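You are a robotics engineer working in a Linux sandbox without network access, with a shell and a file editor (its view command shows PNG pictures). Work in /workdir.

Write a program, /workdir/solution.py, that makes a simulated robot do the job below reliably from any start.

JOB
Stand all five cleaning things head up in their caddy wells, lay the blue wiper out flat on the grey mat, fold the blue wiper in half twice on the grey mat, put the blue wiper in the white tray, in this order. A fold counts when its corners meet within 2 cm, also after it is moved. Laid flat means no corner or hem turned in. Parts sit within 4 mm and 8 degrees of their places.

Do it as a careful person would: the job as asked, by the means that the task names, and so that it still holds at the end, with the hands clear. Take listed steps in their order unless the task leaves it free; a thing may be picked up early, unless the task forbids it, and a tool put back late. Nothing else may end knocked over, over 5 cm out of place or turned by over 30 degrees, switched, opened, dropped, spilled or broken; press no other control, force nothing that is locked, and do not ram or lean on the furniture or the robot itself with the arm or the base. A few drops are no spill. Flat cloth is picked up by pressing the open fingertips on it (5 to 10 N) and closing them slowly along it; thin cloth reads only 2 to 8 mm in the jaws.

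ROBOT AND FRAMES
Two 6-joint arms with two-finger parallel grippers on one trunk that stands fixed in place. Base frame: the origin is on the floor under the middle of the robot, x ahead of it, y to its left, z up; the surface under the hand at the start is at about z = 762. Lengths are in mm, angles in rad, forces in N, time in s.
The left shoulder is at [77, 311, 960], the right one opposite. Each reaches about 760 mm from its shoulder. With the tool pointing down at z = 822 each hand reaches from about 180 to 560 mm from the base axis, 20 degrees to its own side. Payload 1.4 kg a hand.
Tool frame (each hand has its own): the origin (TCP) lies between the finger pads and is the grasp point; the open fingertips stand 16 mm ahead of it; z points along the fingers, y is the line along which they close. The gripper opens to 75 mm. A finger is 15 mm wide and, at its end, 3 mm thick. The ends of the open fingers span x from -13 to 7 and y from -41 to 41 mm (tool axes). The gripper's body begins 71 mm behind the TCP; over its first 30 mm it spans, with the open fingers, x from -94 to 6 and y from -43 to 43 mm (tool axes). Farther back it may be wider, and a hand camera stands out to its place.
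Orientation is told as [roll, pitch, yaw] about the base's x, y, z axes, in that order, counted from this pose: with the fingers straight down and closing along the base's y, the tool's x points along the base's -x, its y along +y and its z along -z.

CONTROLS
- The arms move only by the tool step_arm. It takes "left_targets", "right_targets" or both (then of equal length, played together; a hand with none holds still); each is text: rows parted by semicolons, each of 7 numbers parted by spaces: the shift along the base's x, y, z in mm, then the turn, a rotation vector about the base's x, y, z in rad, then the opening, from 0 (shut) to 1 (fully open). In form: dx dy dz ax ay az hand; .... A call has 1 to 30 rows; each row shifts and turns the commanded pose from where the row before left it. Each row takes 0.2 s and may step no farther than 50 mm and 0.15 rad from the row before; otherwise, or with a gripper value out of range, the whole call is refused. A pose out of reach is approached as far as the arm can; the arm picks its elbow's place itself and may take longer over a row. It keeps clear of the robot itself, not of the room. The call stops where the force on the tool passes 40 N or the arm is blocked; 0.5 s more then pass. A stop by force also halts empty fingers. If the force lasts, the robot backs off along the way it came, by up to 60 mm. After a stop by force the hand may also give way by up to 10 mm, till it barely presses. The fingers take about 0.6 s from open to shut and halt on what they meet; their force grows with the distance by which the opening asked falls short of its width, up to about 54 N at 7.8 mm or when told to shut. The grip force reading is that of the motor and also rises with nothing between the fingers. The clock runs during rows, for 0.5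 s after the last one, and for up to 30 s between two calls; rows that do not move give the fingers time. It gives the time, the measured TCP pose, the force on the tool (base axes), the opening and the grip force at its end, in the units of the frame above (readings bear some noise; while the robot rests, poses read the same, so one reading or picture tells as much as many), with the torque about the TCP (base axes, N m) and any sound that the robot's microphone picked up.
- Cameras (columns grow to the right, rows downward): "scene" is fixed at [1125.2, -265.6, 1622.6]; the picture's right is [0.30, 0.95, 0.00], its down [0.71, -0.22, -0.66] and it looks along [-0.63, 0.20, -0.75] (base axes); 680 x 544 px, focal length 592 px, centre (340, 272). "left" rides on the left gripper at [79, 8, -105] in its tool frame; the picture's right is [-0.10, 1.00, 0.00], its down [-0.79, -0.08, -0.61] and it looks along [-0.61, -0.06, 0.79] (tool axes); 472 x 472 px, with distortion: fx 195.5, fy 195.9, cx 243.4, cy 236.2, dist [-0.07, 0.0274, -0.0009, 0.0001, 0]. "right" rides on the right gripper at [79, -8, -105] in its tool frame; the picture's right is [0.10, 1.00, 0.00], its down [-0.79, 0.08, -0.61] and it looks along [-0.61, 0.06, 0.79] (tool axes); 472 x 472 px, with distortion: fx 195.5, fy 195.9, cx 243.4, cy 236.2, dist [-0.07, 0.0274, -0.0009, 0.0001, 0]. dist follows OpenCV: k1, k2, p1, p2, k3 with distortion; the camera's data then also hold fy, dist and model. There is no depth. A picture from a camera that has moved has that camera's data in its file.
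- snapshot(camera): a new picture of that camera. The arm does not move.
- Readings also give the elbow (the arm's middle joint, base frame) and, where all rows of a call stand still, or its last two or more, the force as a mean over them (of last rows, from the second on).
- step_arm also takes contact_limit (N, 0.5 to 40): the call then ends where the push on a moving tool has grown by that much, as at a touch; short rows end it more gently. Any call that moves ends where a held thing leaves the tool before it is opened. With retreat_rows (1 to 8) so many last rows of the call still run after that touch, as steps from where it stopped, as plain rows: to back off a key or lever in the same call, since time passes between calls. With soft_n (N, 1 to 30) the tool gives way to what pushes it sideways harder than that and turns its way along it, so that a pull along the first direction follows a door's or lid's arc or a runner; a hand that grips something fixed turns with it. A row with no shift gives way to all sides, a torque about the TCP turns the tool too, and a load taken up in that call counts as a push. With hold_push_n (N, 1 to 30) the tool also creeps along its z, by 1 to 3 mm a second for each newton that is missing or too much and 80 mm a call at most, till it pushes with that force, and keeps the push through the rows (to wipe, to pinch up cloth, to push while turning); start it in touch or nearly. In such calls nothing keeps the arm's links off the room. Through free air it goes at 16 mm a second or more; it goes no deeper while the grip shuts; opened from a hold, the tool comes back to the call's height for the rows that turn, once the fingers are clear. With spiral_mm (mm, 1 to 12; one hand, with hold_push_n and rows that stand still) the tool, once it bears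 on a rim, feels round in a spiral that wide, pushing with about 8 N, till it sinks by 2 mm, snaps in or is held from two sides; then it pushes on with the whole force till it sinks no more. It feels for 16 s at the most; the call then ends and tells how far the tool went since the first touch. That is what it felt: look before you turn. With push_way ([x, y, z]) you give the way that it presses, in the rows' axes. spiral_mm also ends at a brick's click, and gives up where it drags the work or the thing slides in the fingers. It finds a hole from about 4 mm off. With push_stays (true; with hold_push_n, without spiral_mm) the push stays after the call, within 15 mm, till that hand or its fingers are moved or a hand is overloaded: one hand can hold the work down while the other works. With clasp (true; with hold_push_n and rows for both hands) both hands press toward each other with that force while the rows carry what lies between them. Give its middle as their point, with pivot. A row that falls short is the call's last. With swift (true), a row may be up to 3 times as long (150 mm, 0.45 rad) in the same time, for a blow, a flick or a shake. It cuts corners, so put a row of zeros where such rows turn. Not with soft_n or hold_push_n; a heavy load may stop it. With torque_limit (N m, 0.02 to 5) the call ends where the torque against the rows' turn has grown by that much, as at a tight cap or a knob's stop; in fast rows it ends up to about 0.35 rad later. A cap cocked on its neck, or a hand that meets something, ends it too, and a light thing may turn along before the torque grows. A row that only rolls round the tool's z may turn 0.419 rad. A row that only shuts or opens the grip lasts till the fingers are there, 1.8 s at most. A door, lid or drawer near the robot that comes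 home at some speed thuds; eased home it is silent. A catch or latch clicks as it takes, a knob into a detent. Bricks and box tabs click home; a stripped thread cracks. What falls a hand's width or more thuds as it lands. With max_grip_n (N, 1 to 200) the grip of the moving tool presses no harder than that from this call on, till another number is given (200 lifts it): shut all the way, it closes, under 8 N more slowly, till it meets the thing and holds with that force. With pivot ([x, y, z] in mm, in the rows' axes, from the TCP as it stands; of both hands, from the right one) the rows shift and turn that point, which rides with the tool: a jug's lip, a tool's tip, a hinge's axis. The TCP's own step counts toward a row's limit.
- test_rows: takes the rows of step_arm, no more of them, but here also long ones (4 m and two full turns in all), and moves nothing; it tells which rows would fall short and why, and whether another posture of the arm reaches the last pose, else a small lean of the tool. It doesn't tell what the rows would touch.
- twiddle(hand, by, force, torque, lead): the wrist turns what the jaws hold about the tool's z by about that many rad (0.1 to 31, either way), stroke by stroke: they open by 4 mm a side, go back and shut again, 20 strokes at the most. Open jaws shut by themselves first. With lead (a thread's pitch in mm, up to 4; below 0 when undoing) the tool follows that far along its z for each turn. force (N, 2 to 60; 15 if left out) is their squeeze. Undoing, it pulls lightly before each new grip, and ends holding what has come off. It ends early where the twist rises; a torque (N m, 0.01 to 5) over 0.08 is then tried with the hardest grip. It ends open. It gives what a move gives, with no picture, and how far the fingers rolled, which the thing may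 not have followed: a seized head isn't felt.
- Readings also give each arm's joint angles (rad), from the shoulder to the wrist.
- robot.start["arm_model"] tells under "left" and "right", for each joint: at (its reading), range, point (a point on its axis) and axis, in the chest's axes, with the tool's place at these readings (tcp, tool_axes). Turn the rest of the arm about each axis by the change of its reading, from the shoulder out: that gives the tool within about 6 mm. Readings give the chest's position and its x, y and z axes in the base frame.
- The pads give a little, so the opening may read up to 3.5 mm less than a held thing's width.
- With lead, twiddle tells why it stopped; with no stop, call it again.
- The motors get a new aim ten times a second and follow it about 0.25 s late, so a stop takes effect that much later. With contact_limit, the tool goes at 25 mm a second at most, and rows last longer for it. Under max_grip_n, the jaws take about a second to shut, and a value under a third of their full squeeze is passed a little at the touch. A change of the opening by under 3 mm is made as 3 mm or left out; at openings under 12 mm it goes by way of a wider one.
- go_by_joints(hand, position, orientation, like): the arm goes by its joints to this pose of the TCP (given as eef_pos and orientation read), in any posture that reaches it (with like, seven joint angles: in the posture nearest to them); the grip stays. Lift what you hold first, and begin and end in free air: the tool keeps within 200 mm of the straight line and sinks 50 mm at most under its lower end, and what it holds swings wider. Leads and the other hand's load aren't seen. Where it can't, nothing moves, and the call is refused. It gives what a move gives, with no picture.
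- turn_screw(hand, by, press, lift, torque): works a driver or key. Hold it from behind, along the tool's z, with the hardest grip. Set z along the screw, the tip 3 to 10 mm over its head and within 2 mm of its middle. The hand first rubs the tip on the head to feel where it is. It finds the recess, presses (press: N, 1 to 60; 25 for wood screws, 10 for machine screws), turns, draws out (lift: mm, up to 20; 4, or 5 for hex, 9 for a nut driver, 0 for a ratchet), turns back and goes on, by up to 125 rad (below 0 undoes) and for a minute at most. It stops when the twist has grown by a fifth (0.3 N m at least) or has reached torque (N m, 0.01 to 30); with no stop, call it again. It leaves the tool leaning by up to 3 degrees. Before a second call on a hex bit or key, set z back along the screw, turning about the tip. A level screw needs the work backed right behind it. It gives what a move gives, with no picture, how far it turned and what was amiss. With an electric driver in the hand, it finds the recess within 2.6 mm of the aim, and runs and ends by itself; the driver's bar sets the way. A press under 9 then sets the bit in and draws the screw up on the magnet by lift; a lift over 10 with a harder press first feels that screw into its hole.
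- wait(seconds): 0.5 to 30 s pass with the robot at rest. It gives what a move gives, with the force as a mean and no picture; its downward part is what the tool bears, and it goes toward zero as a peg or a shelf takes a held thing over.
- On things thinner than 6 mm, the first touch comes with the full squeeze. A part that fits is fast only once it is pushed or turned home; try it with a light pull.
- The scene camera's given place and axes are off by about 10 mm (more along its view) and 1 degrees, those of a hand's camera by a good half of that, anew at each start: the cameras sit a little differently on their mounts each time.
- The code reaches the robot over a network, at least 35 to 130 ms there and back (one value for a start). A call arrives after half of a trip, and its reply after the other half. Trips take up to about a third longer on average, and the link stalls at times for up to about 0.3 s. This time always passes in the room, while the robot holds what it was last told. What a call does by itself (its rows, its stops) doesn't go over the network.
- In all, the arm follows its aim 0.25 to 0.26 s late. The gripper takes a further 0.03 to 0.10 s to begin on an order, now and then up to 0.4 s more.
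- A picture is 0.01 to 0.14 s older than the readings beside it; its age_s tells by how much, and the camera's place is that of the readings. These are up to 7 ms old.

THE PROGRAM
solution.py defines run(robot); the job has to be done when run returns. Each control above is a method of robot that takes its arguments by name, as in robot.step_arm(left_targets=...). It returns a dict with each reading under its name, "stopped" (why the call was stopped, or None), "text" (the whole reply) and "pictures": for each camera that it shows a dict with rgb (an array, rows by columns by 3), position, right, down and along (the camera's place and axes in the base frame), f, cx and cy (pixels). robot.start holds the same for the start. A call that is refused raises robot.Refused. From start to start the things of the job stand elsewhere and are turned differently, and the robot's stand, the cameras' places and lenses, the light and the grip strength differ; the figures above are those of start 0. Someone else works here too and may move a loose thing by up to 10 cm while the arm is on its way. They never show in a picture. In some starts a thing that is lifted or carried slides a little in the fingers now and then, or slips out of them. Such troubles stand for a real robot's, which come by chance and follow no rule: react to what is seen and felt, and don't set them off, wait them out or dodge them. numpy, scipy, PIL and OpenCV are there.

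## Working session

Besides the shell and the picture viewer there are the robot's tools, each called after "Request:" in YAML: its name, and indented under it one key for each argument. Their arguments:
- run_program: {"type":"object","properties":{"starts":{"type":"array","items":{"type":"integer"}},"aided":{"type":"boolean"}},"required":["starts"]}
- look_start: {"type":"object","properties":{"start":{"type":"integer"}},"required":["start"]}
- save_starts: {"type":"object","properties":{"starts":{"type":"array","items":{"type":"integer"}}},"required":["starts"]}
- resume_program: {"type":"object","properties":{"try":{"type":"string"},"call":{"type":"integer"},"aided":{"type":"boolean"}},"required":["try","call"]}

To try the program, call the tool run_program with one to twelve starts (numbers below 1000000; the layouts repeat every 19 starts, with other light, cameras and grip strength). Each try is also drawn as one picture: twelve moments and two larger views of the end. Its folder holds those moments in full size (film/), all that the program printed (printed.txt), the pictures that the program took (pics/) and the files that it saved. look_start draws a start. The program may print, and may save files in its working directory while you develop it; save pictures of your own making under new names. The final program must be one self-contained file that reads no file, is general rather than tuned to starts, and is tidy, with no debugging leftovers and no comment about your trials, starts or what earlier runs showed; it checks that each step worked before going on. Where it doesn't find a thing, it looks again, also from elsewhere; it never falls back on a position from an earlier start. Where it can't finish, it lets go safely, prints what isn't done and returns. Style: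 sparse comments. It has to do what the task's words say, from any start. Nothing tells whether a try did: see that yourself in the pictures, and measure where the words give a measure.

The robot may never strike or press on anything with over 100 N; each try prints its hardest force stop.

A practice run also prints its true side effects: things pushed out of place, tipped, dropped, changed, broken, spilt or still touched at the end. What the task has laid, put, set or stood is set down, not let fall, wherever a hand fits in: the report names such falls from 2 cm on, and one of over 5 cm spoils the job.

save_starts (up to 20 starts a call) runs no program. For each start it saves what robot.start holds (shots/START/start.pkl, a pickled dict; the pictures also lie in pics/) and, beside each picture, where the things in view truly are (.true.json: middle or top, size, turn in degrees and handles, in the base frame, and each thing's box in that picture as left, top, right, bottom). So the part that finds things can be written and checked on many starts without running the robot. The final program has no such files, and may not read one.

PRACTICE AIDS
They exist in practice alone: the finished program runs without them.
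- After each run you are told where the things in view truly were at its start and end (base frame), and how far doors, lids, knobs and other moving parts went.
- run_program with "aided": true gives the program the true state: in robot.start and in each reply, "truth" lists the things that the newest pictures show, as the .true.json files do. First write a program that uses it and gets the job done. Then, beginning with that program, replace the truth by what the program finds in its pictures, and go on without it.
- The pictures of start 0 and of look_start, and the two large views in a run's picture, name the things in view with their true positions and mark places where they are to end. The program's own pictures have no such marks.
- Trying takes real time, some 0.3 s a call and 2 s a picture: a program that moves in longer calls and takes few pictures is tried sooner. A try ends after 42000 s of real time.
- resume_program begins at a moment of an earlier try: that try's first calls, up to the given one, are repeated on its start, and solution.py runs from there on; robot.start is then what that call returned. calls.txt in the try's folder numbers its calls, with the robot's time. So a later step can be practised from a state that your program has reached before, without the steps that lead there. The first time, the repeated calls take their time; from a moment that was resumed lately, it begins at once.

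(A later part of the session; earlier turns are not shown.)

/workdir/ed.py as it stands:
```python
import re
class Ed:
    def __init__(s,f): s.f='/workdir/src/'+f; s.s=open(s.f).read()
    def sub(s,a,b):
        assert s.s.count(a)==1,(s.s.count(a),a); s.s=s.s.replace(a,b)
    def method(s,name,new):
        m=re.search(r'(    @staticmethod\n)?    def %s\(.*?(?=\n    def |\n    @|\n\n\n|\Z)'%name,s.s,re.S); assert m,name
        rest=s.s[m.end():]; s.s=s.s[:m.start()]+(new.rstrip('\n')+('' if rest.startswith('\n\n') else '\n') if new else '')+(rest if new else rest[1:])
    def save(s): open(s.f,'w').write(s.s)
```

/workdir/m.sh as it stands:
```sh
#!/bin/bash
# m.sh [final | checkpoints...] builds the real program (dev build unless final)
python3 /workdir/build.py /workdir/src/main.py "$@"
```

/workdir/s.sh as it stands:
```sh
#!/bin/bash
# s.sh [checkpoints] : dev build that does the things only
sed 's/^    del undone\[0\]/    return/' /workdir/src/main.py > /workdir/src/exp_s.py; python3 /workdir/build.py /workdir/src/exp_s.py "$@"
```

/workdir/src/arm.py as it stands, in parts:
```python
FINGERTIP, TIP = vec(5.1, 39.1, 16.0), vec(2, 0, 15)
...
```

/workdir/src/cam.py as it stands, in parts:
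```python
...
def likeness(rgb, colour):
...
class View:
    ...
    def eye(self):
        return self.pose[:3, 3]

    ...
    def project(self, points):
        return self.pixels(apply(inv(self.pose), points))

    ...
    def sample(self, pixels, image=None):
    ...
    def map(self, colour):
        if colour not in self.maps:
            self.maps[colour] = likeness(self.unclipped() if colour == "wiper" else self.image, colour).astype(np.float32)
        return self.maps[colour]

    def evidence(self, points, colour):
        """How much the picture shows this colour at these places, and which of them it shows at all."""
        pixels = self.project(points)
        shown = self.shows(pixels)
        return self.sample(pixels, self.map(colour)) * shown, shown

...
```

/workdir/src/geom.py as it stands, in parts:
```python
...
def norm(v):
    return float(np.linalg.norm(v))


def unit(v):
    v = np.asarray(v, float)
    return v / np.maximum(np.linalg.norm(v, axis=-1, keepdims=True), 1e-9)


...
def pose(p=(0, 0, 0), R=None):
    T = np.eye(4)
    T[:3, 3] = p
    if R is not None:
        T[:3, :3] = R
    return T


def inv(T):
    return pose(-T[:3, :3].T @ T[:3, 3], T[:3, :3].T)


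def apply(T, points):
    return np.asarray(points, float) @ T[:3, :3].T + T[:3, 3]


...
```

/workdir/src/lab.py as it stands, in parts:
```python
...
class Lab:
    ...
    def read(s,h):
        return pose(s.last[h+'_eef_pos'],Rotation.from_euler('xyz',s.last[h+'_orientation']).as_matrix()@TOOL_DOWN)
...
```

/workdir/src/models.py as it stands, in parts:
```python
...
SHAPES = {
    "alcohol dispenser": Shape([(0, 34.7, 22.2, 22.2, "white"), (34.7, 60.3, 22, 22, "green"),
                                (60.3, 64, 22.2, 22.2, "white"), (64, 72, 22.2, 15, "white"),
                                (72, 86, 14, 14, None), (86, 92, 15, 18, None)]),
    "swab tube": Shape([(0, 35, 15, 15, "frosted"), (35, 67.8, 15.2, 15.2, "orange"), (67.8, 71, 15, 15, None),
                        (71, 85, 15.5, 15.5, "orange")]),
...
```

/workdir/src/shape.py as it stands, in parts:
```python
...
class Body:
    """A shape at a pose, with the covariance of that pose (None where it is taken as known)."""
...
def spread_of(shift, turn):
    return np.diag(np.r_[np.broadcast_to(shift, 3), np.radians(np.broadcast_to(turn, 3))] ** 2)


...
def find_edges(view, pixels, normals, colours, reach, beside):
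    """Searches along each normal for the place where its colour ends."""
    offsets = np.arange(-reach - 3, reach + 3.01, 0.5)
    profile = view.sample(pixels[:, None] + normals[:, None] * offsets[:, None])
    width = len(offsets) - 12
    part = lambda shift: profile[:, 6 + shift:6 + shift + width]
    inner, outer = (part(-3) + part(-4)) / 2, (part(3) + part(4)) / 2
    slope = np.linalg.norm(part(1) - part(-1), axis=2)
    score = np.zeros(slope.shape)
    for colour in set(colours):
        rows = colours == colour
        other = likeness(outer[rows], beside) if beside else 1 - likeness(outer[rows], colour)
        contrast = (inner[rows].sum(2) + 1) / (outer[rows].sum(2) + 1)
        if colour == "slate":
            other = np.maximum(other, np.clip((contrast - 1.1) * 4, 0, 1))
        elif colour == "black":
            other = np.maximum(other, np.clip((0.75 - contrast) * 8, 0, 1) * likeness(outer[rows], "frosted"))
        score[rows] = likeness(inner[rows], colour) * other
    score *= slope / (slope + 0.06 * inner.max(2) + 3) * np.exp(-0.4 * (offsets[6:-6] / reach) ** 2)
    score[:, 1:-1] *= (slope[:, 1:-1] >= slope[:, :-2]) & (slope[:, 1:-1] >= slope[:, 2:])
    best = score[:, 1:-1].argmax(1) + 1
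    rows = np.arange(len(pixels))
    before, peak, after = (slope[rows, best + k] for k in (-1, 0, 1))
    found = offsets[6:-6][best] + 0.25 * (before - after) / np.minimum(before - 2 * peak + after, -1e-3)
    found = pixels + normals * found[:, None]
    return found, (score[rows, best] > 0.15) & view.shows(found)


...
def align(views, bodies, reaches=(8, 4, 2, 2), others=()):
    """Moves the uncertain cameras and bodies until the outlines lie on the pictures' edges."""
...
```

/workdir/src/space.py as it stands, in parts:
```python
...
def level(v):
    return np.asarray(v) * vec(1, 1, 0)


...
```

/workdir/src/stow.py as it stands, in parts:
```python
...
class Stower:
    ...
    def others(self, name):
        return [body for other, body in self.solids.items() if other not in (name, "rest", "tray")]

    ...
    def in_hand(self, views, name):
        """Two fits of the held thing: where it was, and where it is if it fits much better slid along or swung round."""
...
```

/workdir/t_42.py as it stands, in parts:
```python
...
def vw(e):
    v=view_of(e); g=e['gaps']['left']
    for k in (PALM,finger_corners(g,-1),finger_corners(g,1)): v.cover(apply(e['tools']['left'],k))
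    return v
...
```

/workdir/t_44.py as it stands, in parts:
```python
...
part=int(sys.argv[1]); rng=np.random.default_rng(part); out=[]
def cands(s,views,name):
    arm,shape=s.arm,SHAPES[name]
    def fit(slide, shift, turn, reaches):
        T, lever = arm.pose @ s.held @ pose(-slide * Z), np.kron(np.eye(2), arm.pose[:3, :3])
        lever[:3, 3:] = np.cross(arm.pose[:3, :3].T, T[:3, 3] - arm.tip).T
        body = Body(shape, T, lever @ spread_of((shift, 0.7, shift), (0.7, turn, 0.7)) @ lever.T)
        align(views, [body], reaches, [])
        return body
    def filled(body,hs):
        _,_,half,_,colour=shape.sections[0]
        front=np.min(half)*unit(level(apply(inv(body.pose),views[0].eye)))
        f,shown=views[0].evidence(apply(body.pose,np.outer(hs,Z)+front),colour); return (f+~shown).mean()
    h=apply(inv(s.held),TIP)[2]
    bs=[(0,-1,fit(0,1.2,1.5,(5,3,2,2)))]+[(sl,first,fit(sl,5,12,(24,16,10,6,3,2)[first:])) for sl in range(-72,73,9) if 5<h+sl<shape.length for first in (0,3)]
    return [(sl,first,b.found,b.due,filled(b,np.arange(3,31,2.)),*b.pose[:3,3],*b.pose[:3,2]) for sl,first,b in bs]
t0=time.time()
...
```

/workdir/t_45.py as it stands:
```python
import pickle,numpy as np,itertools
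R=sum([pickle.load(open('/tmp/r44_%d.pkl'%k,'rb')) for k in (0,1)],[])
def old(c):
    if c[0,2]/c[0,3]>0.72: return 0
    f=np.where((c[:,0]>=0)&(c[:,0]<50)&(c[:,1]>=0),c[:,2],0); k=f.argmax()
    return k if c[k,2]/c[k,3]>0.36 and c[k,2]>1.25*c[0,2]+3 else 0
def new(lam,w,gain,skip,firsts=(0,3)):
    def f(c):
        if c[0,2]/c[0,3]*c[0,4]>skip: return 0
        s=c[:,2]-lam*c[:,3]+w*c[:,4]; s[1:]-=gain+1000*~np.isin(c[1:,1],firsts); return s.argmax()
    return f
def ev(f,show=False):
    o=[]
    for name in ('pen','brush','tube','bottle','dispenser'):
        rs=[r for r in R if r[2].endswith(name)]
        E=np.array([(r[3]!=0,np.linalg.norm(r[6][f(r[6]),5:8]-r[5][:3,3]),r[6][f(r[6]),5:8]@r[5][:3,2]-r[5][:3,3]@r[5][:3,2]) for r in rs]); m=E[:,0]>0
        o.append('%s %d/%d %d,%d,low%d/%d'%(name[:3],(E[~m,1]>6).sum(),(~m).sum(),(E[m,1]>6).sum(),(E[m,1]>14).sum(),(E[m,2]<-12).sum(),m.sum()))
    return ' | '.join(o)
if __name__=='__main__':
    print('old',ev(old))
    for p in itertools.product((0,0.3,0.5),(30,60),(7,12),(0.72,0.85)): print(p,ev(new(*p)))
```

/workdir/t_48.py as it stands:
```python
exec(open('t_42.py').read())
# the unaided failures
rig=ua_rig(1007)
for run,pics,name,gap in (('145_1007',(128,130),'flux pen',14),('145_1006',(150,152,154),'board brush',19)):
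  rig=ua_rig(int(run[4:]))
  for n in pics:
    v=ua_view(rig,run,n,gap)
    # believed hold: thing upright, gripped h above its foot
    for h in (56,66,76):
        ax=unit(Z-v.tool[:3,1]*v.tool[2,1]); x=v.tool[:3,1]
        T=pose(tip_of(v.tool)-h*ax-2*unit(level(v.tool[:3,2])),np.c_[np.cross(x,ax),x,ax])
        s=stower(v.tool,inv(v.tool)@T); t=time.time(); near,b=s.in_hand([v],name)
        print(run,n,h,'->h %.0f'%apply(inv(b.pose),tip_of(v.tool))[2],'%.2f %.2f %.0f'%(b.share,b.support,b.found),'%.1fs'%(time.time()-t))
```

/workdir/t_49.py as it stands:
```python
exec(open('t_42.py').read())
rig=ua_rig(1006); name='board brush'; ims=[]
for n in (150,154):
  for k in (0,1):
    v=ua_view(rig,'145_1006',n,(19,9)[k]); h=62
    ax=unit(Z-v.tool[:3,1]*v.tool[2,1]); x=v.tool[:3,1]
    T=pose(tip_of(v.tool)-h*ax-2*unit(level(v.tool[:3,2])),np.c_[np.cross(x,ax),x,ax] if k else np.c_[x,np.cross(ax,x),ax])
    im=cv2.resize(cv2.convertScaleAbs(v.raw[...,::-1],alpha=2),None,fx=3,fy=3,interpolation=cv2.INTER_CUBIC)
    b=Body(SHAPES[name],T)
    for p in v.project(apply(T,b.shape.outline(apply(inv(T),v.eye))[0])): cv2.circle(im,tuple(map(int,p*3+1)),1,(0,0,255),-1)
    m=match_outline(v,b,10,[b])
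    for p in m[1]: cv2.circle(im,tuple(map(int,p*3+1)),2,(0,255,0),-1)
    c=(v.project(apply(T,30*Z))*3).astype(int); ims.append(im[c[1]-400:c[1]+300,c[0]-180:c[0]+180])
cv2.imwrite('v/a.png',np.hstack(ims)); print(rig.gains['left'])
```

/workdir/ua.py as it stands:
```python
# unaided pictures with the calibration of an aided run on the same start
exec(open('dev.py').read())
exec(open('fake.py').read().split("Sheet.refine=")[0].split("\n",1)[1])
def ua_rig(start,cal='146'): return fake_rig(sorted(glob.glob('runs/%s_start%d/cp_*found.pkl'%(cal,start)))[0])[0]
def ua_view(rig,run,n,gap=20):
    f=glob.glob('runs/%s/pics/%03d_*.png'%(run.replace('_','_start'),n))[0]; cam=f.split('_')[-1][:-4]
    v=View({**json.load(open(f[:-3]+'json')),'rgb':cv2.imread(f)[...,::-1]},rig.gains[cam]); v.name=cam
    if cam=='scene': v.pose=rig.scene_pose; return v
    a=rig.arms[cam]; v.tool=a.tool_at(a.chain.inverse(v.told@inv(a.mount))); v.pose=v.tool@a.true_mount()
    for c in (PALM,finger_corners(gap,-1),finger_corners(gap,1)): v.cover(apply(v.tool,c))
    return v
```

View /workdir/v/a.png

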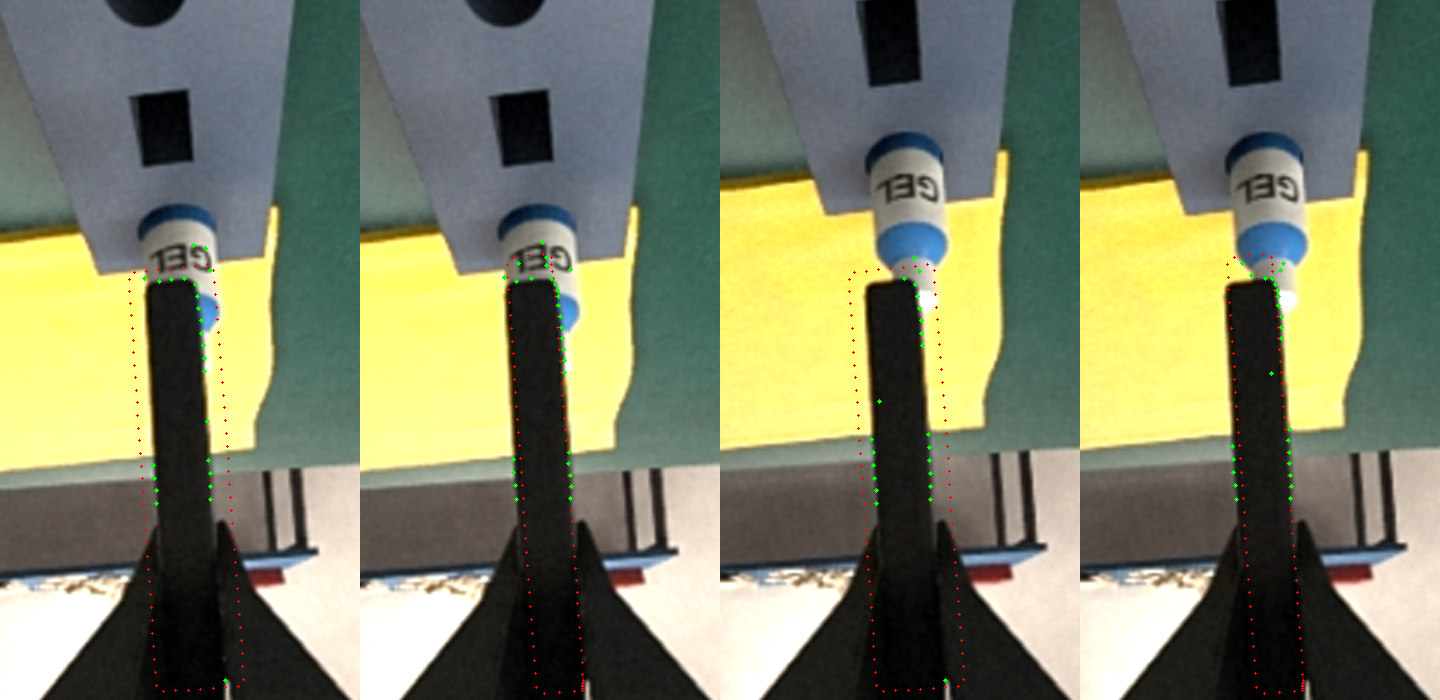

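```bash
cd /workdir && sed -n 1,28p src/cam.py; cat >> t_49.py <<'EOF'
p=v.project(apply(T,20*Z)); pr=v.sample(p+np.outer(np.arange(-14,15),[1,0]))
for c,l in zip(pr[:12],likeness(pr,'black')): print(c.round(),'%.2f'%l)
EOF
python3 t_49.py
```

```text
# Ranges of log(red / green), log(blue / green) and brightness, where the mat reads (140, 140, 140).
COLOURS = {
    "mat": ((-0.08, 0.10), (-0.07, 0.07), (80, 215)),
    "table": ((-1.6, -0.13), (-0.25, 0.03), (12, 170)),
    "wiper": ((-0.85, -0.15), (0.14, 0.50), (28, 400)),
    "slate": ((-0.22, 0.00), (0.10, 0.32), (50, 215)),
    "white": ((-0.13, 0.12), (-0.10, 0.08), (70, 260)),
    "tray": ((-0.06, 0.12), (-0.09, 0.06), (95, 260)),
    "frosted": ((-0.15, 0.15), (-0.10, 0.08), (45, 220)),
    "black": ((-0.10, 0.25), (-0.08, 0.22), (5, 95)),
    "green": ((-1.8, -0.35), (-0.9, -0.33), (25, 170)),
    "orange": ((0.25, 1.3), (-1.9, -0.35), (55, 260)),
    "yellow": ((-0.03, 0.20), (-2.2, -0.50), (70, 260)),
    "blue": ((-2.6, -0.45), (0.28, 1.0), (35, 260)),
    "bristle": ((0.08, 0.28), (-0.50, -0.16), (50, 235)),
}


def likeness(rgb, colour):
    red, green, blue = (rgb[..., k] + 6.0 for k in range(3))
    value = np.maximum(np.maximum(red, green), blue) - 6.0
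    soft = 0.035 + 1.2 / green
    (r0, r1), (b0, b1), (v0, v1) = COLOURS[colour]
    r, b = np.log(red / green), np.log(blue / green)
    out = (np.maximum(np.maximum(r0 - r, r - r1), 0) ** 2 + np.maximum(np.maximum(b0 - b, b - b1), 0) ** 2) / soft ** 2
    out += (np.maximum(v0 - value, 0) / (0.15 * v0)) ** 2 + (np.maximum(value - v1, 0) / (0.1 * v1)) ** 2
    return np.exp(-0.5 * out)

[1.   1.   1.07]
[152. 128.  70.] 0.00
[151. 128.  72.] 0.00
[146. 125.  75.] 0.00
[117. 101.  61.] 0.00
[59. 49. 23.] 0.00
[22. 17.  5.] 0.00
[13. 11.  7.] 0.12
[11. 10.  9.] 1.00
[11. 10. 10.] 1.00
[11. 11. 11.] 1.00
[12. 11. 12.] 1.00
[11. 11. 12.] 1.00
```

```bash
cd /workdir && cat > e_154.py <<'EOF'
from ed import Ed
e=Ed('shape.py')
e.sub('''        other = likeness(outer[rows], beside)''','''        own = likeness(inner[rows], colour)
        other = likeness(outer[rows], beside)''')
e.sub('''        elif colour == "black":
''','''        elif colour == "black":
            # A bright colour tints the black next to it.
            own = np.maximum(own, np.clip((0.45 - contrast) * 8, 0, 1) * likeness(part(-6)[rows], colour))
''')
e.sub("score[rows] = likeness(inner[rows], colour) * other","score[rows] = own * other")
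e.save()
EOF
PYTHONPATH=. python3 e_154.py; ./m.sh; python3 t_48.py | tail -9
sed -i 's/\*b.pose\[:3,3\],\*b.pose\[:3,2\]) for sl/*b.pose[:3,3],*b.pose[:3,2],filled(b,np.array([-3.,-5,-7]))) for sl/' t_44.py
(python3 t_44.py 0 & python3 t_44.py 1; wait)
```

```text
145_1006 150 56 ->h 53 0.63 1.00 64 0.4s
145_1006 150 66 ->h 53 0.64 1.00 65 0.4s
145_1006 150 76 ->h 53 0.64 1.00 64 0.4s
145_1006 152 56 ->h 53 0.62 1.00 62 0.4s
145_1006 152 66 ->h 53 0.63 1.00 63 0.4s
145_1006 152 76 ->h 53 0.63 1.00 63 0.4s
145_1006 154 56 ->h 53 0.65 1.00 66 0.4s
145_1006 154 66 ->h 53 0.65 1.00 66 0.3s
145_1006 154 76 ->h 53 0.65 1.00 65 0.3s
800 217.19538593292236
800 219.9860384464264
```

```bash
cd /workdir && cat > t_50.py <<'EOF'
from t_45 import *
def new2(lam,w,gain,pen,wn=0):
    def f(c):
        if c[0,2]/c[0,3]*c[0,4]>0.85: return 0
        s=c[:,2]-lam*c[:,3]+w*c[:,4]; s[1:]-=gain+pen*c[1:,11]; s[0]-=wn*c[0,11]; return s.argmax()
    return f
print('old',ev(old))
for p in itertools.product((0.2,0.3),(60,),(7,11),(0,15,40),(0,8)): print(p,ev(new2(*p)))
EOF
python3 t_50.py
```

```text
old pen 0/162 261,221,low210/324 | bru 0/158 231,183,low175/316 | tub 0/105 3,0,low0/105 | bot 0/108 1,0,low0/108 | dis 0/107 3,1,low1/107
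(0.2, 60, 7, 0, 0) pen 5/162 47,2,low0/324 | bru 2/158 29,1,low0/316 | tub 1/105 2,0,low0/105 | bot 1/108 1,1,low0/108 | dis 0/107 2,0,low0/107
(0.2, 60, 7, 0, 8) pen 5/162 46,1,low0/324 | bru 4/158 30,1,low0/316 | tub 1/105 2,0,low0/105 | bot 1/108 1,1,low0/108 | dis 0/107 2,0,low0/107
(0.2, 60, 7, 15, 0) pen 4/162 45,3,low2/324 | bru 2/158 42,8,low6/316 | tub 0/105 6,2,low1/105 | bot 1/108 1,1,low0/108 | dis 0/107 2,0,low0/107
(0.2, 60, 7, 15, 8) pen 5/162 44,0,low0/324 | bru 2/158 34,2,low1/316 | tub 1/105 6,2,low1/105 | bot 1/108 1,1,low0/108 | dis 0/107 2,0,low0/107
(0.2, 60, 7, 40, 0) pen 3/162 44,5,low3/324 | bru 0/158 68,31,low23/316 | tub 0/105 14,5,low4/105 | bot 1/108 1,1,low0/108 | dis 0/107 2,0,low0/107
(0.2, 60, 7, 40, 8) pen 3/162 43,3,low3/324 | bru 0/158 61,26,low21/316 | tub 0/105 14,5,low4/105 | bot 1/108 1,1,low0/108 | dis 0/107 2,0,low0/107
(0.2, 60, 11, 0, 0) pen 5/162 47,2,low0/324 | bru 1/158 33,2,low1/316 | tub 1/105 2,0,low0/105 | bot 0/108 1,1,low0/108 | dis 0/107 2,0,low0/107
(0.2, 60, 11, 0, 8) pen 5/162 47,2,low0/324 | bru 2/158 32,1,low0/316 | tub 1/105 2,0,low0/105 | bot 0/108 1,1,low0/108 | dis 0/107 2,0,low0/107
(0.2, 60, 11, 15, 0) pen 4/162 45,3,low2/324 | bru 0/158 52,16,low14/316 | tub 0/105 6,2,low1/105 | bot 0/108 1,1,low0/108 | dis 0/107 2,0,low0/107
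(0.2, 60, 11, 15, 8) pen 5/162 45,1,low0/324 | bru 0/158 41,8,low6/316 | tub 1/105 6,2,low1/105 | bot 0/108 1,1,low0/108 | dis 0/107 2,0,low0/107
(0.2, 60, 11, 40, 0) pen 3/162 44,5,low3/324 | bru 0/158 74,35,low26/316 | tub 0/105 14,5,low4/105 | bot 0/108 1,1,low0/108 | dis 0/107 2,0,low0/107
(0.2, 60, 11, 40, 8) pen 3/162 44,5,low3/324 | bru 0/158 67,31,low24/316 | tub 0/105 14,5,low4/105 | bot 0/108 1,1,low0/108 | dis 0/107 2,0,low0/107
(0.3, 60, 7, 0, 0) pen 5/162 49,3,low0/324 | bru 2/158 29,1,low0/316 | tub 1/105 2,0,low0/105 | bot 0/108 1,1,low0/108 | dis 0/107 2,0,low0/107
(0.3, 60, 7, 0, 8) pen 5/162 49,3,low0/324 | bru 4/158 30,1,low0/316 | tub 1/105 2,0,low0/105 | bot 0/108 1,1,low0/108 | dis 0/107 2,0,low0/107
(0.3, 60, 7, 15, 0) pen 4/162 47,3,low2/324 | bru 2/158 40,8,low6/316 | tub 0/105 7,2,low1/105 | bot 0/108 1,1,low0/108 | dis 0/107 2,0,low0/107
(0.3, 60, 7, 15, 8) pen 5/162 47,1,low0/324 | bru 2/158 33,2,low1/316 | tub 1/105 7,2,low1/105 | bot 0/108 1,1,low0/108 | dis 0/107 2,0,low0/107
(0.3, 60, 7, 40, 0) pen 3/162 45,3,low2/324 | bru 0/158 69,31,low23/316 | tub 0/105 13,5,low4/105 | bot 0/108 1,1,low0/108 | dis 0/107 2,0,low0/107
(0.3, 60, 7, 40, 8) pen 3/162 45,3,low2/324 | bru 0/158 59,25,low19/316 | tub 0/105 13,5,low4/105 | bot 0/108 1,1,low0/108 | dis 0/107 2,0,low0/107
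(0.3, 60, 11, 0, 0) pen 5/162 49,3,low0/324 | bru 1/158 32,1,low0/316 | tub 0/105 2,0,low0/105 | bot 0/108 1,1,low0/108 | dis 0/107 2,0,low0/107
(0.3, 60, 11, 0, 8) pen 5/162 49,3,low0/324 | bru 2/158 31,1,low0/316 | tub 1/105 2,0,low0/105 | bot 0/108 1,1,low0/108 | dis 0/107 2,0,low0/107
(0.3, 60, 11, 15, 0) pen 4/162 47,3,low2/324 | bru 0/158 50,15,low11/316 | tub 0/105 7,2,low1/105 | bot 0/108 1,1,low0/108 | dis 0/107 2,0,low0/107
(0.3, 60, 11, 15, 8) pen 5/162 47,2,low1/324 | bru 0/158 37,5,low3/316 | tub 1/105 7,2,low1/105 | bot 0/108 1,1,low0/108 | dis 0/107 2,0,low0/107
(0.3, 60, 11, 40, 0) pen 3/162 46,5,low3/324 | bru 0/158 74,35,low24/316 | tub 0/105 14,5,low4/105 | bot 0/108 1,1,low0/108 | dis 0/107 2,0,low0/107
(0.3, 60, 11, 40, 8) pen 3/162 46,4,low3/324 | bru 0/158 63,28,low20/316 | tub 0/105 13,5,low4/105 | bot 0/108 1,1,low0/108 | dis 0/107 2,0,low0/107
```

```bash
cd /workdir && cat > t_51.py <<'EOF'
exec(open('t_42.py').read())
import t_45
f=t_45.new(0.3,60,11,0.85); ims=[]
for r in t_45.R:
    k=f(r[6]); d=r[6][k,5:8]-r[5][:3,3]
    if r[3]==0 and norm(d)>6 or r[3]==0 and r[2]=='flux pen' and r[6][0,11]>0.6:
        c=next(c for c in C if c['run']==r[0] and c['e']['n']==r[1]); v=vw(c['e'])
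        print(r[0],r[1],r[2],'d',d.round(),'true err',c['err'].round(),'near',r[6][0,[2,3,4,11]].round(2),'far',r[6][k,[2,3,4,11]].round(2))
        im=cv2.resize(cv2.convertScaleAbs(v.raw[...,::-1],alpha=1.3),None,fx=2,fy=2,interpolation=cv2.INTER_CUBIC)
        for p,col in ((r[5][:3,3],(0,0,255)),(r[6][k,5:8],(255,0,0))): cv2.circle(im,tuple(map(int,v.project(p)*2)),3,col,-1)
        c0=(v.project(apply(r[5],20*Z))*2).astype(int); im=cv2.copyMakeBorder(im,200,200,200,200,0); ims.append(im[c0[1]+30:c0[1]+370,c0[0]+110:c0[0]+290])
cv2.imwrite('v/a.png',np.hstack(ims[:9]))
EOF
python3 t_51.py
```

```text
142_191 262 board brush d [ 0.  0. 62.] true err [-2.  5. -2.] near [13.55 15.82  0.5   0.21] far [2.45 6.01 0.99 0.82]
142_198 107 flux pen d [ 6. 10. -1.] true err [ 1. -1.  0.] near [65.51 84.51  0.88  0.  ] far [78.89 84.47  1.    0.  ]
142_198 119 flux pen d [ 4.  7. -0.] true err [ 1. -1. -0.] near [61.56 81.96  0.93  0.  ] far [78.37 81.86  1.    0.  ]
144_316 146 flux pen d [3. 7. 5.] true err [ 0. -0. -0.] near [38.15 56.7   0.6   1.  ] far [35.36 56.25  0.95  1.  ]
142_198 127 flux pen d [ 5.  8. -1.] true err [ 1. -1. -1.] near [63.07 81.99  0.93  0.  ] far [80.41 85.06  1.    0.  ]
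144_316 144 flux pen d [3. 7. 2.] true err [-0. -0.  0.] near [31.8  56.69  0.47  1.  ] far [28.38 56.27  0.99  1.  ]
```

View /workdir/v/a.png

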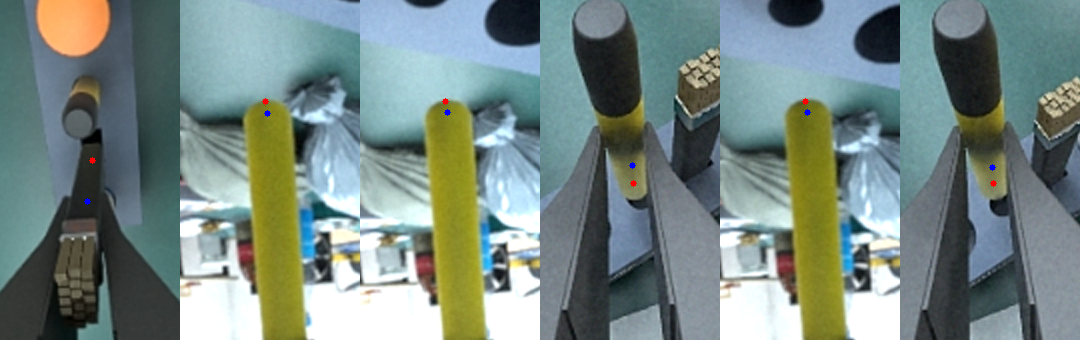

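```bash
cd /workdir && python3 - <<'EOF'
s=open('t_44.py').read()
s=s.replace("for first in (0,3)]\n","for first in (0,3)]+[(sl,9,fit(sl,2.5,2.5,(7,4,2,2))) for sl in range(-70,71,5) if 5<h+sl<shape.length]\n")
s=s.replace("filled(b,np.array([-3.,-5,-7]))) for sl","norm(np.diff(views[0].project(apply(b.pose,np.outer((3,30),Z))),axis=0))) for sl")
open('t_44.py','w').write(s)
EOF
(python3 t_44.py 0 & python3 t_44.py 1; wait); cat > t_50.py <<'EOF'
from t_45 import *
def new2(lam,w,gain,loose,g2):
    def f(c):
        if c[0,2]/c[0,3]*c[0,4]>0.85: return 0
        L=np.isin(c[:,1],(0,3))
        s=c[:,2]*np.where(L,loose,1)-lam*c[:,3]-w*c[:,11]*(1-c[:,4]); s[1:]-=np.where(L,g2,gain)[1:]+1000*(c[1:,2]<0.3*c[1:,3]); return s.argmax()
    return f
if __name__=='__main__':
  for p in itertools.product((0.2,0.3),(1,1.6),(7,11),(0.8,0.9),(4,8)): print(p,ev(new2(*p)))
EOF
python3 t_50.py
```

```text
800 360.7572293281555
800 371.2925124168396
(0.2, 1, 7, 0.8, 4) pen 0/162 42,4,low0/324 | bru 0/158 43,6,low3/316 | tub 0/105 0,0,low0/105 | bot 0/108 2,0,low0/108 | dis 0/107 2,1,low1/107
(0.2, 1, 7, 0.8, 8) pen 0/162 46,4,low0/324 | bru 0/158 43,6,low3/316 | tub 0/105 0,0,low0/105 | bot 0/108 2,0,low0/108 | dis 0/107 2,1,low1/107
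(0.2, 1, 7, 0.9, 4) pen 1/162 43,1,low0/324 | bru 0/158 36,4,low3/316 | tub 1/105 1,0,low0/105 | bot 0/108 0,0,low0/108 | dis 0/107 2,1,low1/107
(0.2, 1, 7, 0.9, 8) pen 0/162 41,4,low0/324 | bru 0/158 38,6,low3/316 | tub 0/105 1,0,low0/105 | bot 0/108 2,0,low0/108 | dis 0/107 2,1,low1/107
(0.2, 1, 11, 0.8, 4) pen 0/162 43,3,low0/324 | bru 0/158 40,6,low3/316 | tub 0/105 1,0,low0/105 | bot 0/108 2,0,low0/108 | dis 0/107 2,1,low1/107
(0.2, 1, 11, 0.8, 8) pen 0/162 43,5,low0/324 | bru 0/158 44,7,low3/316 | tub 0/105 0,0,low0/105 | bot 0/108 3,0,low0/108 | dis 0/107 2,1,low1/107
(0.2, 1, 11, 0.9, 4) pen 3/162 43,1,low0/324 | bru 0/158 37,3,low3/316 | tub 1/105 3,0,low0/105 | bot 0/108 0,0,low0/108 | dis 0/107 3,1,low1/107
(0.2, 1, 11, 0.9, 8) pen 1/162 44,2,low0/324 | bru 0/158 37,4,low2/316 | tub 0/105 1,0,low0/105 | bot 0/108 2,0,low0/108 | dis 0/107 2,1,low1/107
(0.2, 1.6, 7, 0.8, 4) pen 1/162 44,5,low0/324 | bru 0/158 42,5,low1/316 | tub 0/105 0,0,low0/105 | bot 0/108 1,0,low0/108 | dis 0/107 2,1,low1/107
(0.2, 1.6, 7, 0.8, 8) pen 1/162 47,5,low0/324 | bru 0/158 42,5,low1/316 | tub 0/105 0,0,low0/105 | bot 0/108 2,0,low0/108 | dis 0/107 2,1,low1/107
(0.2, 1.6, 7, 0.9, 4) pen 2/162 46,2,low0/324 | bru 0/158 35,3,low2/316 | tub 1/105 1,0,low0/105 | bot 0/108 0,0,low0/108 | dis 0/107 2,1,low1/107
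(0.2, 1.6, 7, 0.9, 8) pen 1/162 43,5,low0/324 | bru 0/158 37,5,low1/316 | tub 0/105 1,0,low0/105 | bot 0/108 1,0,low0/108 | dis 0/107 2,1,low1/107
(0.2, 1.6, 11, 0.8, 4) pen 0/162 46,3,low0/324 | bru 0/158 39,6,low2/316 | tub 0/105 1,0,low0/105 | bot 0/108 2,0,low0/108 | dis 0/107 2,1,low1/107
(0.2, 1.6, 11, 0.8, 8) pen 0/162 45,5,low0/324 | bru 0/158 43,6,low2/316 | tub 0/105 0,0,low0/105 | bot 0/108 2,0,low0/108 | dis 0/107 2,1,low1/107
(0.2, 1.6, 11, 0.9, 4) pen 3/162 46,3,low0/324 | bru 0/158 36,2,low2/316 | tub 1/105 2,0,low0/105 | bot 0/108 0,0,low0/108 | dis 0/107 3,1,low1/107
(0.2, 1.6, 11, 0.9, 8) pen 1/162 47,2,low0/324 | bru 0/158 36,4,low2/316 | tub 0/105 1,0,low0/105 | bot 0/108 2,0,low0/108 | dis 0/107 2,1,low1/107
(0.3, 1, 7, 0.8, 4) pen 0/162 41,5,low0/324 | bru 0/158 42,5,low1/316 | tub 0/105 0,0,low0/105 | bot 0/108 2,0,low0/108 | dis 0/107 2,1,low1/107
(0.3, 1, 7, 0.8, 8) pen 0/162 45,5,low0/324 | bru 0/158 42,5,low1/316 | tub 0/105 0,0,low0/105 | bot 0/108 3,0,low0/108 | dis 0/107 2,1,low1/107
(0.3, 1, 7, 0.9, 4) pen 0/162 41,2,low0/324 | bru 0/158 35,2,low1/316 | tub 1/105 1,0,low0/105 | bot 0/108 0,0,low0/108 | dis 0/107 2,1,low1/107
(0.3, 1, 7, 0.9, 8) pen 0/162 40,4,low0/324 | bru 0/158 37,5,low1/316 | tub 0/105 1,0,low0/105 | bot 0/108 2,0,low0/108 | dis 0/107 2,1,low1/107
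(0.3, 1, 11, 0.8, 4) pen 0/162 43,4,low0/324 | bru 0/158 41,6,low2/316 | tub 0/105 1,0,low0/105 | bot 0/108 2,0,low0/108 | dis 0/107 2,1,low1/107
(0.3, 1, 11, 0.8, 8) pen 0/162 42,5,low0/324 | bru 0/158 45,6,low2/316 | tub 0/105 0,0,low0/105 | bot 0/108 2,0,low0/108 | dis 0/107 2,1,low1/107
(0.3, 1, 11, 0.9, 4) pen 3/162 43,2,low0/324 | bru 0/158 38,1,low1/316 | tub 1/105 3,0,low0/105 | bot 0/108 0,0,low0/108 | dis 0/107 3,1,low1/107
(0.3, 1, 11, 0.9, 8) pen 0/162 42,2,low0/324 | bru 0/158 38,4,low2/316 | tub 0/105 1,0,low0/105 | bot 0/108 2,0,low0/108 | dis 0/107 2,1,low1/107
(0.3, 1.6, 7, 0.8, 4) pen 1/162 43,5,low0/324 | bru 0/158 41,5,low1/316 | tub 0/105 0,0,low0/105 | bot 0/108 2,0,low0/108 | dis 0/107 1,0,low0/107
(0.3, 1.6, 7, 0.8, 8) pen 1/162 46,5,low0/324 | bru 0/158 42,5,low1/316 | tub 0/105 0,0,low0/105 | bot 0/108 3,0,low0/108 | dis 0/107 1,0,low0/107
(0.3, 1.6, 7, 0.9, 4) pen 1/162 44,2,low0/324 | bru 0/158 35,3,low1/316 | tub 1/105 1,0,low0/105 | bot 0/108 0,0,low0/108 | dis 0/107 2,1,low1/107
(0.3, 1.6, 7, 0.9, 8) pen 1/162 42,4,low0/324 | bru 0/158 37,5,low1/316 | tub 0/105 1,0,low0/105 | bot 0/108 2,0,low0/108 | dis 0/107 2,1,low1/107
(0.3, 1.6, 11, 0.8, 4) pen 0/162 46,4,low0/324 | bru 0/158 39,5,low1/316 | tub 0/105 1,0,low0/105 | bot 0/108 2,0,low0/108 | dis 0/107 1,0,low0/107
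(0.3, 1.6, 11, 0.8, 8) pen 0/162 44,5,low0/324 | bru 0/158 42,5,low1/316 | tub 0/105 0,0,low0/105 | bot 0/108 2,0,low0/108 | dis 0/107 1,0,low0/107
(0.3, 1.6, 11, 0.9, 4) pen 3/162 45,3,low0/324 | bru 0/158 38,2,low1/316 | tub 1/105 3,0,low0/105 | bot 0/108 0,0,low0/108 | dis 0/107 3,1,low1/107
(0.3, 1.6, 11, 0.9, 8) pen 0/162 45,2,low0/324 | bru 0/158 36,3,low1/316 | tub 0/105 1,0,low0/105 | bot 0/108 2,0,low0/108 | dis 0/107 2,1,low1/107
```

```bash
cd /workdir && cat > t_50.py <<'EOF'
from t_45 import *
def new2(lam,w,gain,loose,g2):
    def f(c):
        if c[0,2]/c[0,3]*c[0,4]>0.85: return 0
        L=np.isin(c[:,1],(0,3))
        s=c[:,2]*np.where(L,loose,1)-lam*np.maximum(c[:,3],c[0,3])-w*c[:,11]*(1-c[:,4]); s[1:]-=np.where(L,g2,gain)[1:]+1000*(c[1:,2]<0.3*c[1:,3]); return s.argmax()
    return f
if __name__=='__main__':
  for p in itertools.product((0,0.3),(1,1.3,1.6),(6,),(0.85,0.9),(6,)): print(p,ev(new2(*p)))
EOF
python3 t_50.py
```

```text
(0, 1, 6, 0.85, 6) pen 0/162 41,4,low0/324 | bru 0/158 51,16,low13/316 | tub 0/105 1,0,low0/105 | bot 0/108 2,0,low0/108 | dis 0/107 2,1,low1/107
(0, 1, 6, 0.9, 6) pen 0/162 37,1,low0/324 | bru 0/158 48,18,low15/316 | tub 1/105 1,0,low0/105 | bot 0/108 2,0,low0/108 | dis 0/107 3,2,low2/107
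(0, 1.3, 6, 0.85, 6) pen 0/162 42,4,low0/324 | bru 0/158 49,14,low11/316 | tub 0/105 1,0,low0/105 | bot 0/108 2,0,low0/108 | dis 0/107 2,1,low1/107
(0, 1.3, 6, 0.9, 6) pen 0/162 38,1,low0/324 | bru 0/158 45,14,low11/316 | tub 1/105 1,0,low0/105 | bot 0/108 2,0,low0/108 | dis 0/107 2,1,low1/107
(0, 1.6, 6, 0.85, 6) pen 0/162 43,5,low0/324 | bru 0/158 46,11,low8/316 | tub 0/105 1,0,low0/105 | bot 0/108 2,0,low0/108 | dis 0/107 2,1,low1/107
(0, 1.6, 6, 0.9, 6) pen 0/162 40,2,low0/324 | bru 0/158 42,11,low8/316 | tub 1/105 1,0,low0/105 | bot 0/108 0,0,low0/108 | dis 0/107 2,1,low1/107
(0.3, 1, 6, 0.85, 6) pen 0/162 41,5,low0/324 | bru 0/158 44,8,low5/316 | tub 0/105 0,0,low0/105 | bot 0/108 2,0,low0/108 | dis 0/107 2,1,low1/107
(0.3, 1, 6, 0.9, 6) pen 0/162 36,2,low0/324 | bru 0/158 40,8,low5/316 | tub 0/105 1,0,low0/105 | bot 0/108 1,0,low0/108 | dis 0/107 2,1,low1/107
(0.3, 1.3, 6, 0.85, 6) pen 0/162 42,5,low0/324 | bru 0/158 43,7,low3/316 | tub 0/105 0,0,low0/105 | bot 0/108 1,0,low0/108 | dis 0/107 2,1,low1/107
(0.3, 1.3, 6, 0.9, 6) pen 0/162 38,2,low0/324 | bru 0/158 39,7,low3/316 | tub 0/105 1,0,low0/105 | bot 0/108 1,0,low0/108 | dis 0/107 2,1,low1/107
(0.3, 1.6, 6, 0.85, 6) pen 0/162 43,5,low0/324 | bru 0/158 42,6,low2/316 | tub 0/105 0,0,low0/105 | bot 0/108 1,0,low0/108 | dis 0/107 2,1,low1/107
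(0.3, 1.6, 6, 0.9, 6) pen 0/162 39,2,low0/324 | bru 0/158 38,6,low2/316 | tub 0/105 1,0,low0/105 | bot 0/108 0,0,low0/108 | dis 0/107 2,1,low1/107
```

```bash
cd /workdir && cat > e_155.py <<'EOF'
from ed import Ed
e=Ed('stow.py')
e.method('in_hand','''    def in_hand(self, views, name):
        """Two fits of the held thing: where it was, and where it is if it fits much better slid along or swung round."""
        arm, shape, height = self.arm, SHAPES[name], apply(inv(self.held), TIP)[2]
        half, colour = shape.sections[0][2::2]

        def fit(slide, shift, turn, reaches):
            T, lever = arm.pose @ self.held @ pose(-slide * Z), np.kron(np.eye(2), arm.pose[:3, :3])
            lever[:3, 3:] = np.cross(arm.pose[:3, :3].T, T[:3, 3] - arm.tip).T
            body = Body(shape, T, lever @ spread_of((shift, 0.7, shift), (0.7, turn, 0.7)) @ lever.T)
            align(views, [body], reaches, self.others(name))
            return body

        def bare(body):
            """How many pixels just above the foot lack the thing's colour."""
            side = np.min(half) * unit(level(apply(inv(body.pose), views[0].eye)))
            front = apply(body.pose, side + np.outer(range(3, 31, 2), Z))
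            length = norm(np.diff(views[0].project(front[[0, -1]]), axis=0))
            return length * sum(np.mean(shown - found) for found, shown in (view.evidence(front, colour) for view in views))

        def score(body, trust=1.0):
            return (trust * body.found - 0.3 * max(body.due, near.due) - 1.5 * bare(body)) / len(views) + 6 * (body is near)

        near = fit(0, 1.2, 1.5, (5, 3, 2, 2))
        if near.share > 0.85 and bare(near) < 2:
            return near, near
        slides = [slide for slide in range(-70, 71, 5) if 5 < height + slide < shape.length]
        fits = [(fit(slide, 2.5, 2.5, (7, 4, 2, 2)), 1.0) for slide in slides]
        fits += [(fit(slide, 5, 12, (24, 16, 10, 6, 3, 2)[first:]), 0.9) for slide in slides[::2] for first in (0, 3)]
        return near, max([(near, 1.0)] + [(body, trust) for body, trust in fits if body.share > 0.3], key=lambda pair: score(*pair))[0]
''')
e.save()
EOF
PYTHONPATH=. python3 e_155.py; ./m.sh; python3 t_48.py | awk 'NR%3==0'; ./s.sh
```

```text
145_1007 128 76 ->h 24 0.78 0.00 21 0.5s
145_1007 130 76 ->h 24 0.79 0.00 21 0.4s
145_1006 150 76 ->h 53 0.63 0.00 64 0.5s
145_1006 152 76 ->h 53 0.61 0.00 62 0.5s
145_1006 154 76 ->h 53 0.65 0.00 66 0.6s
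```

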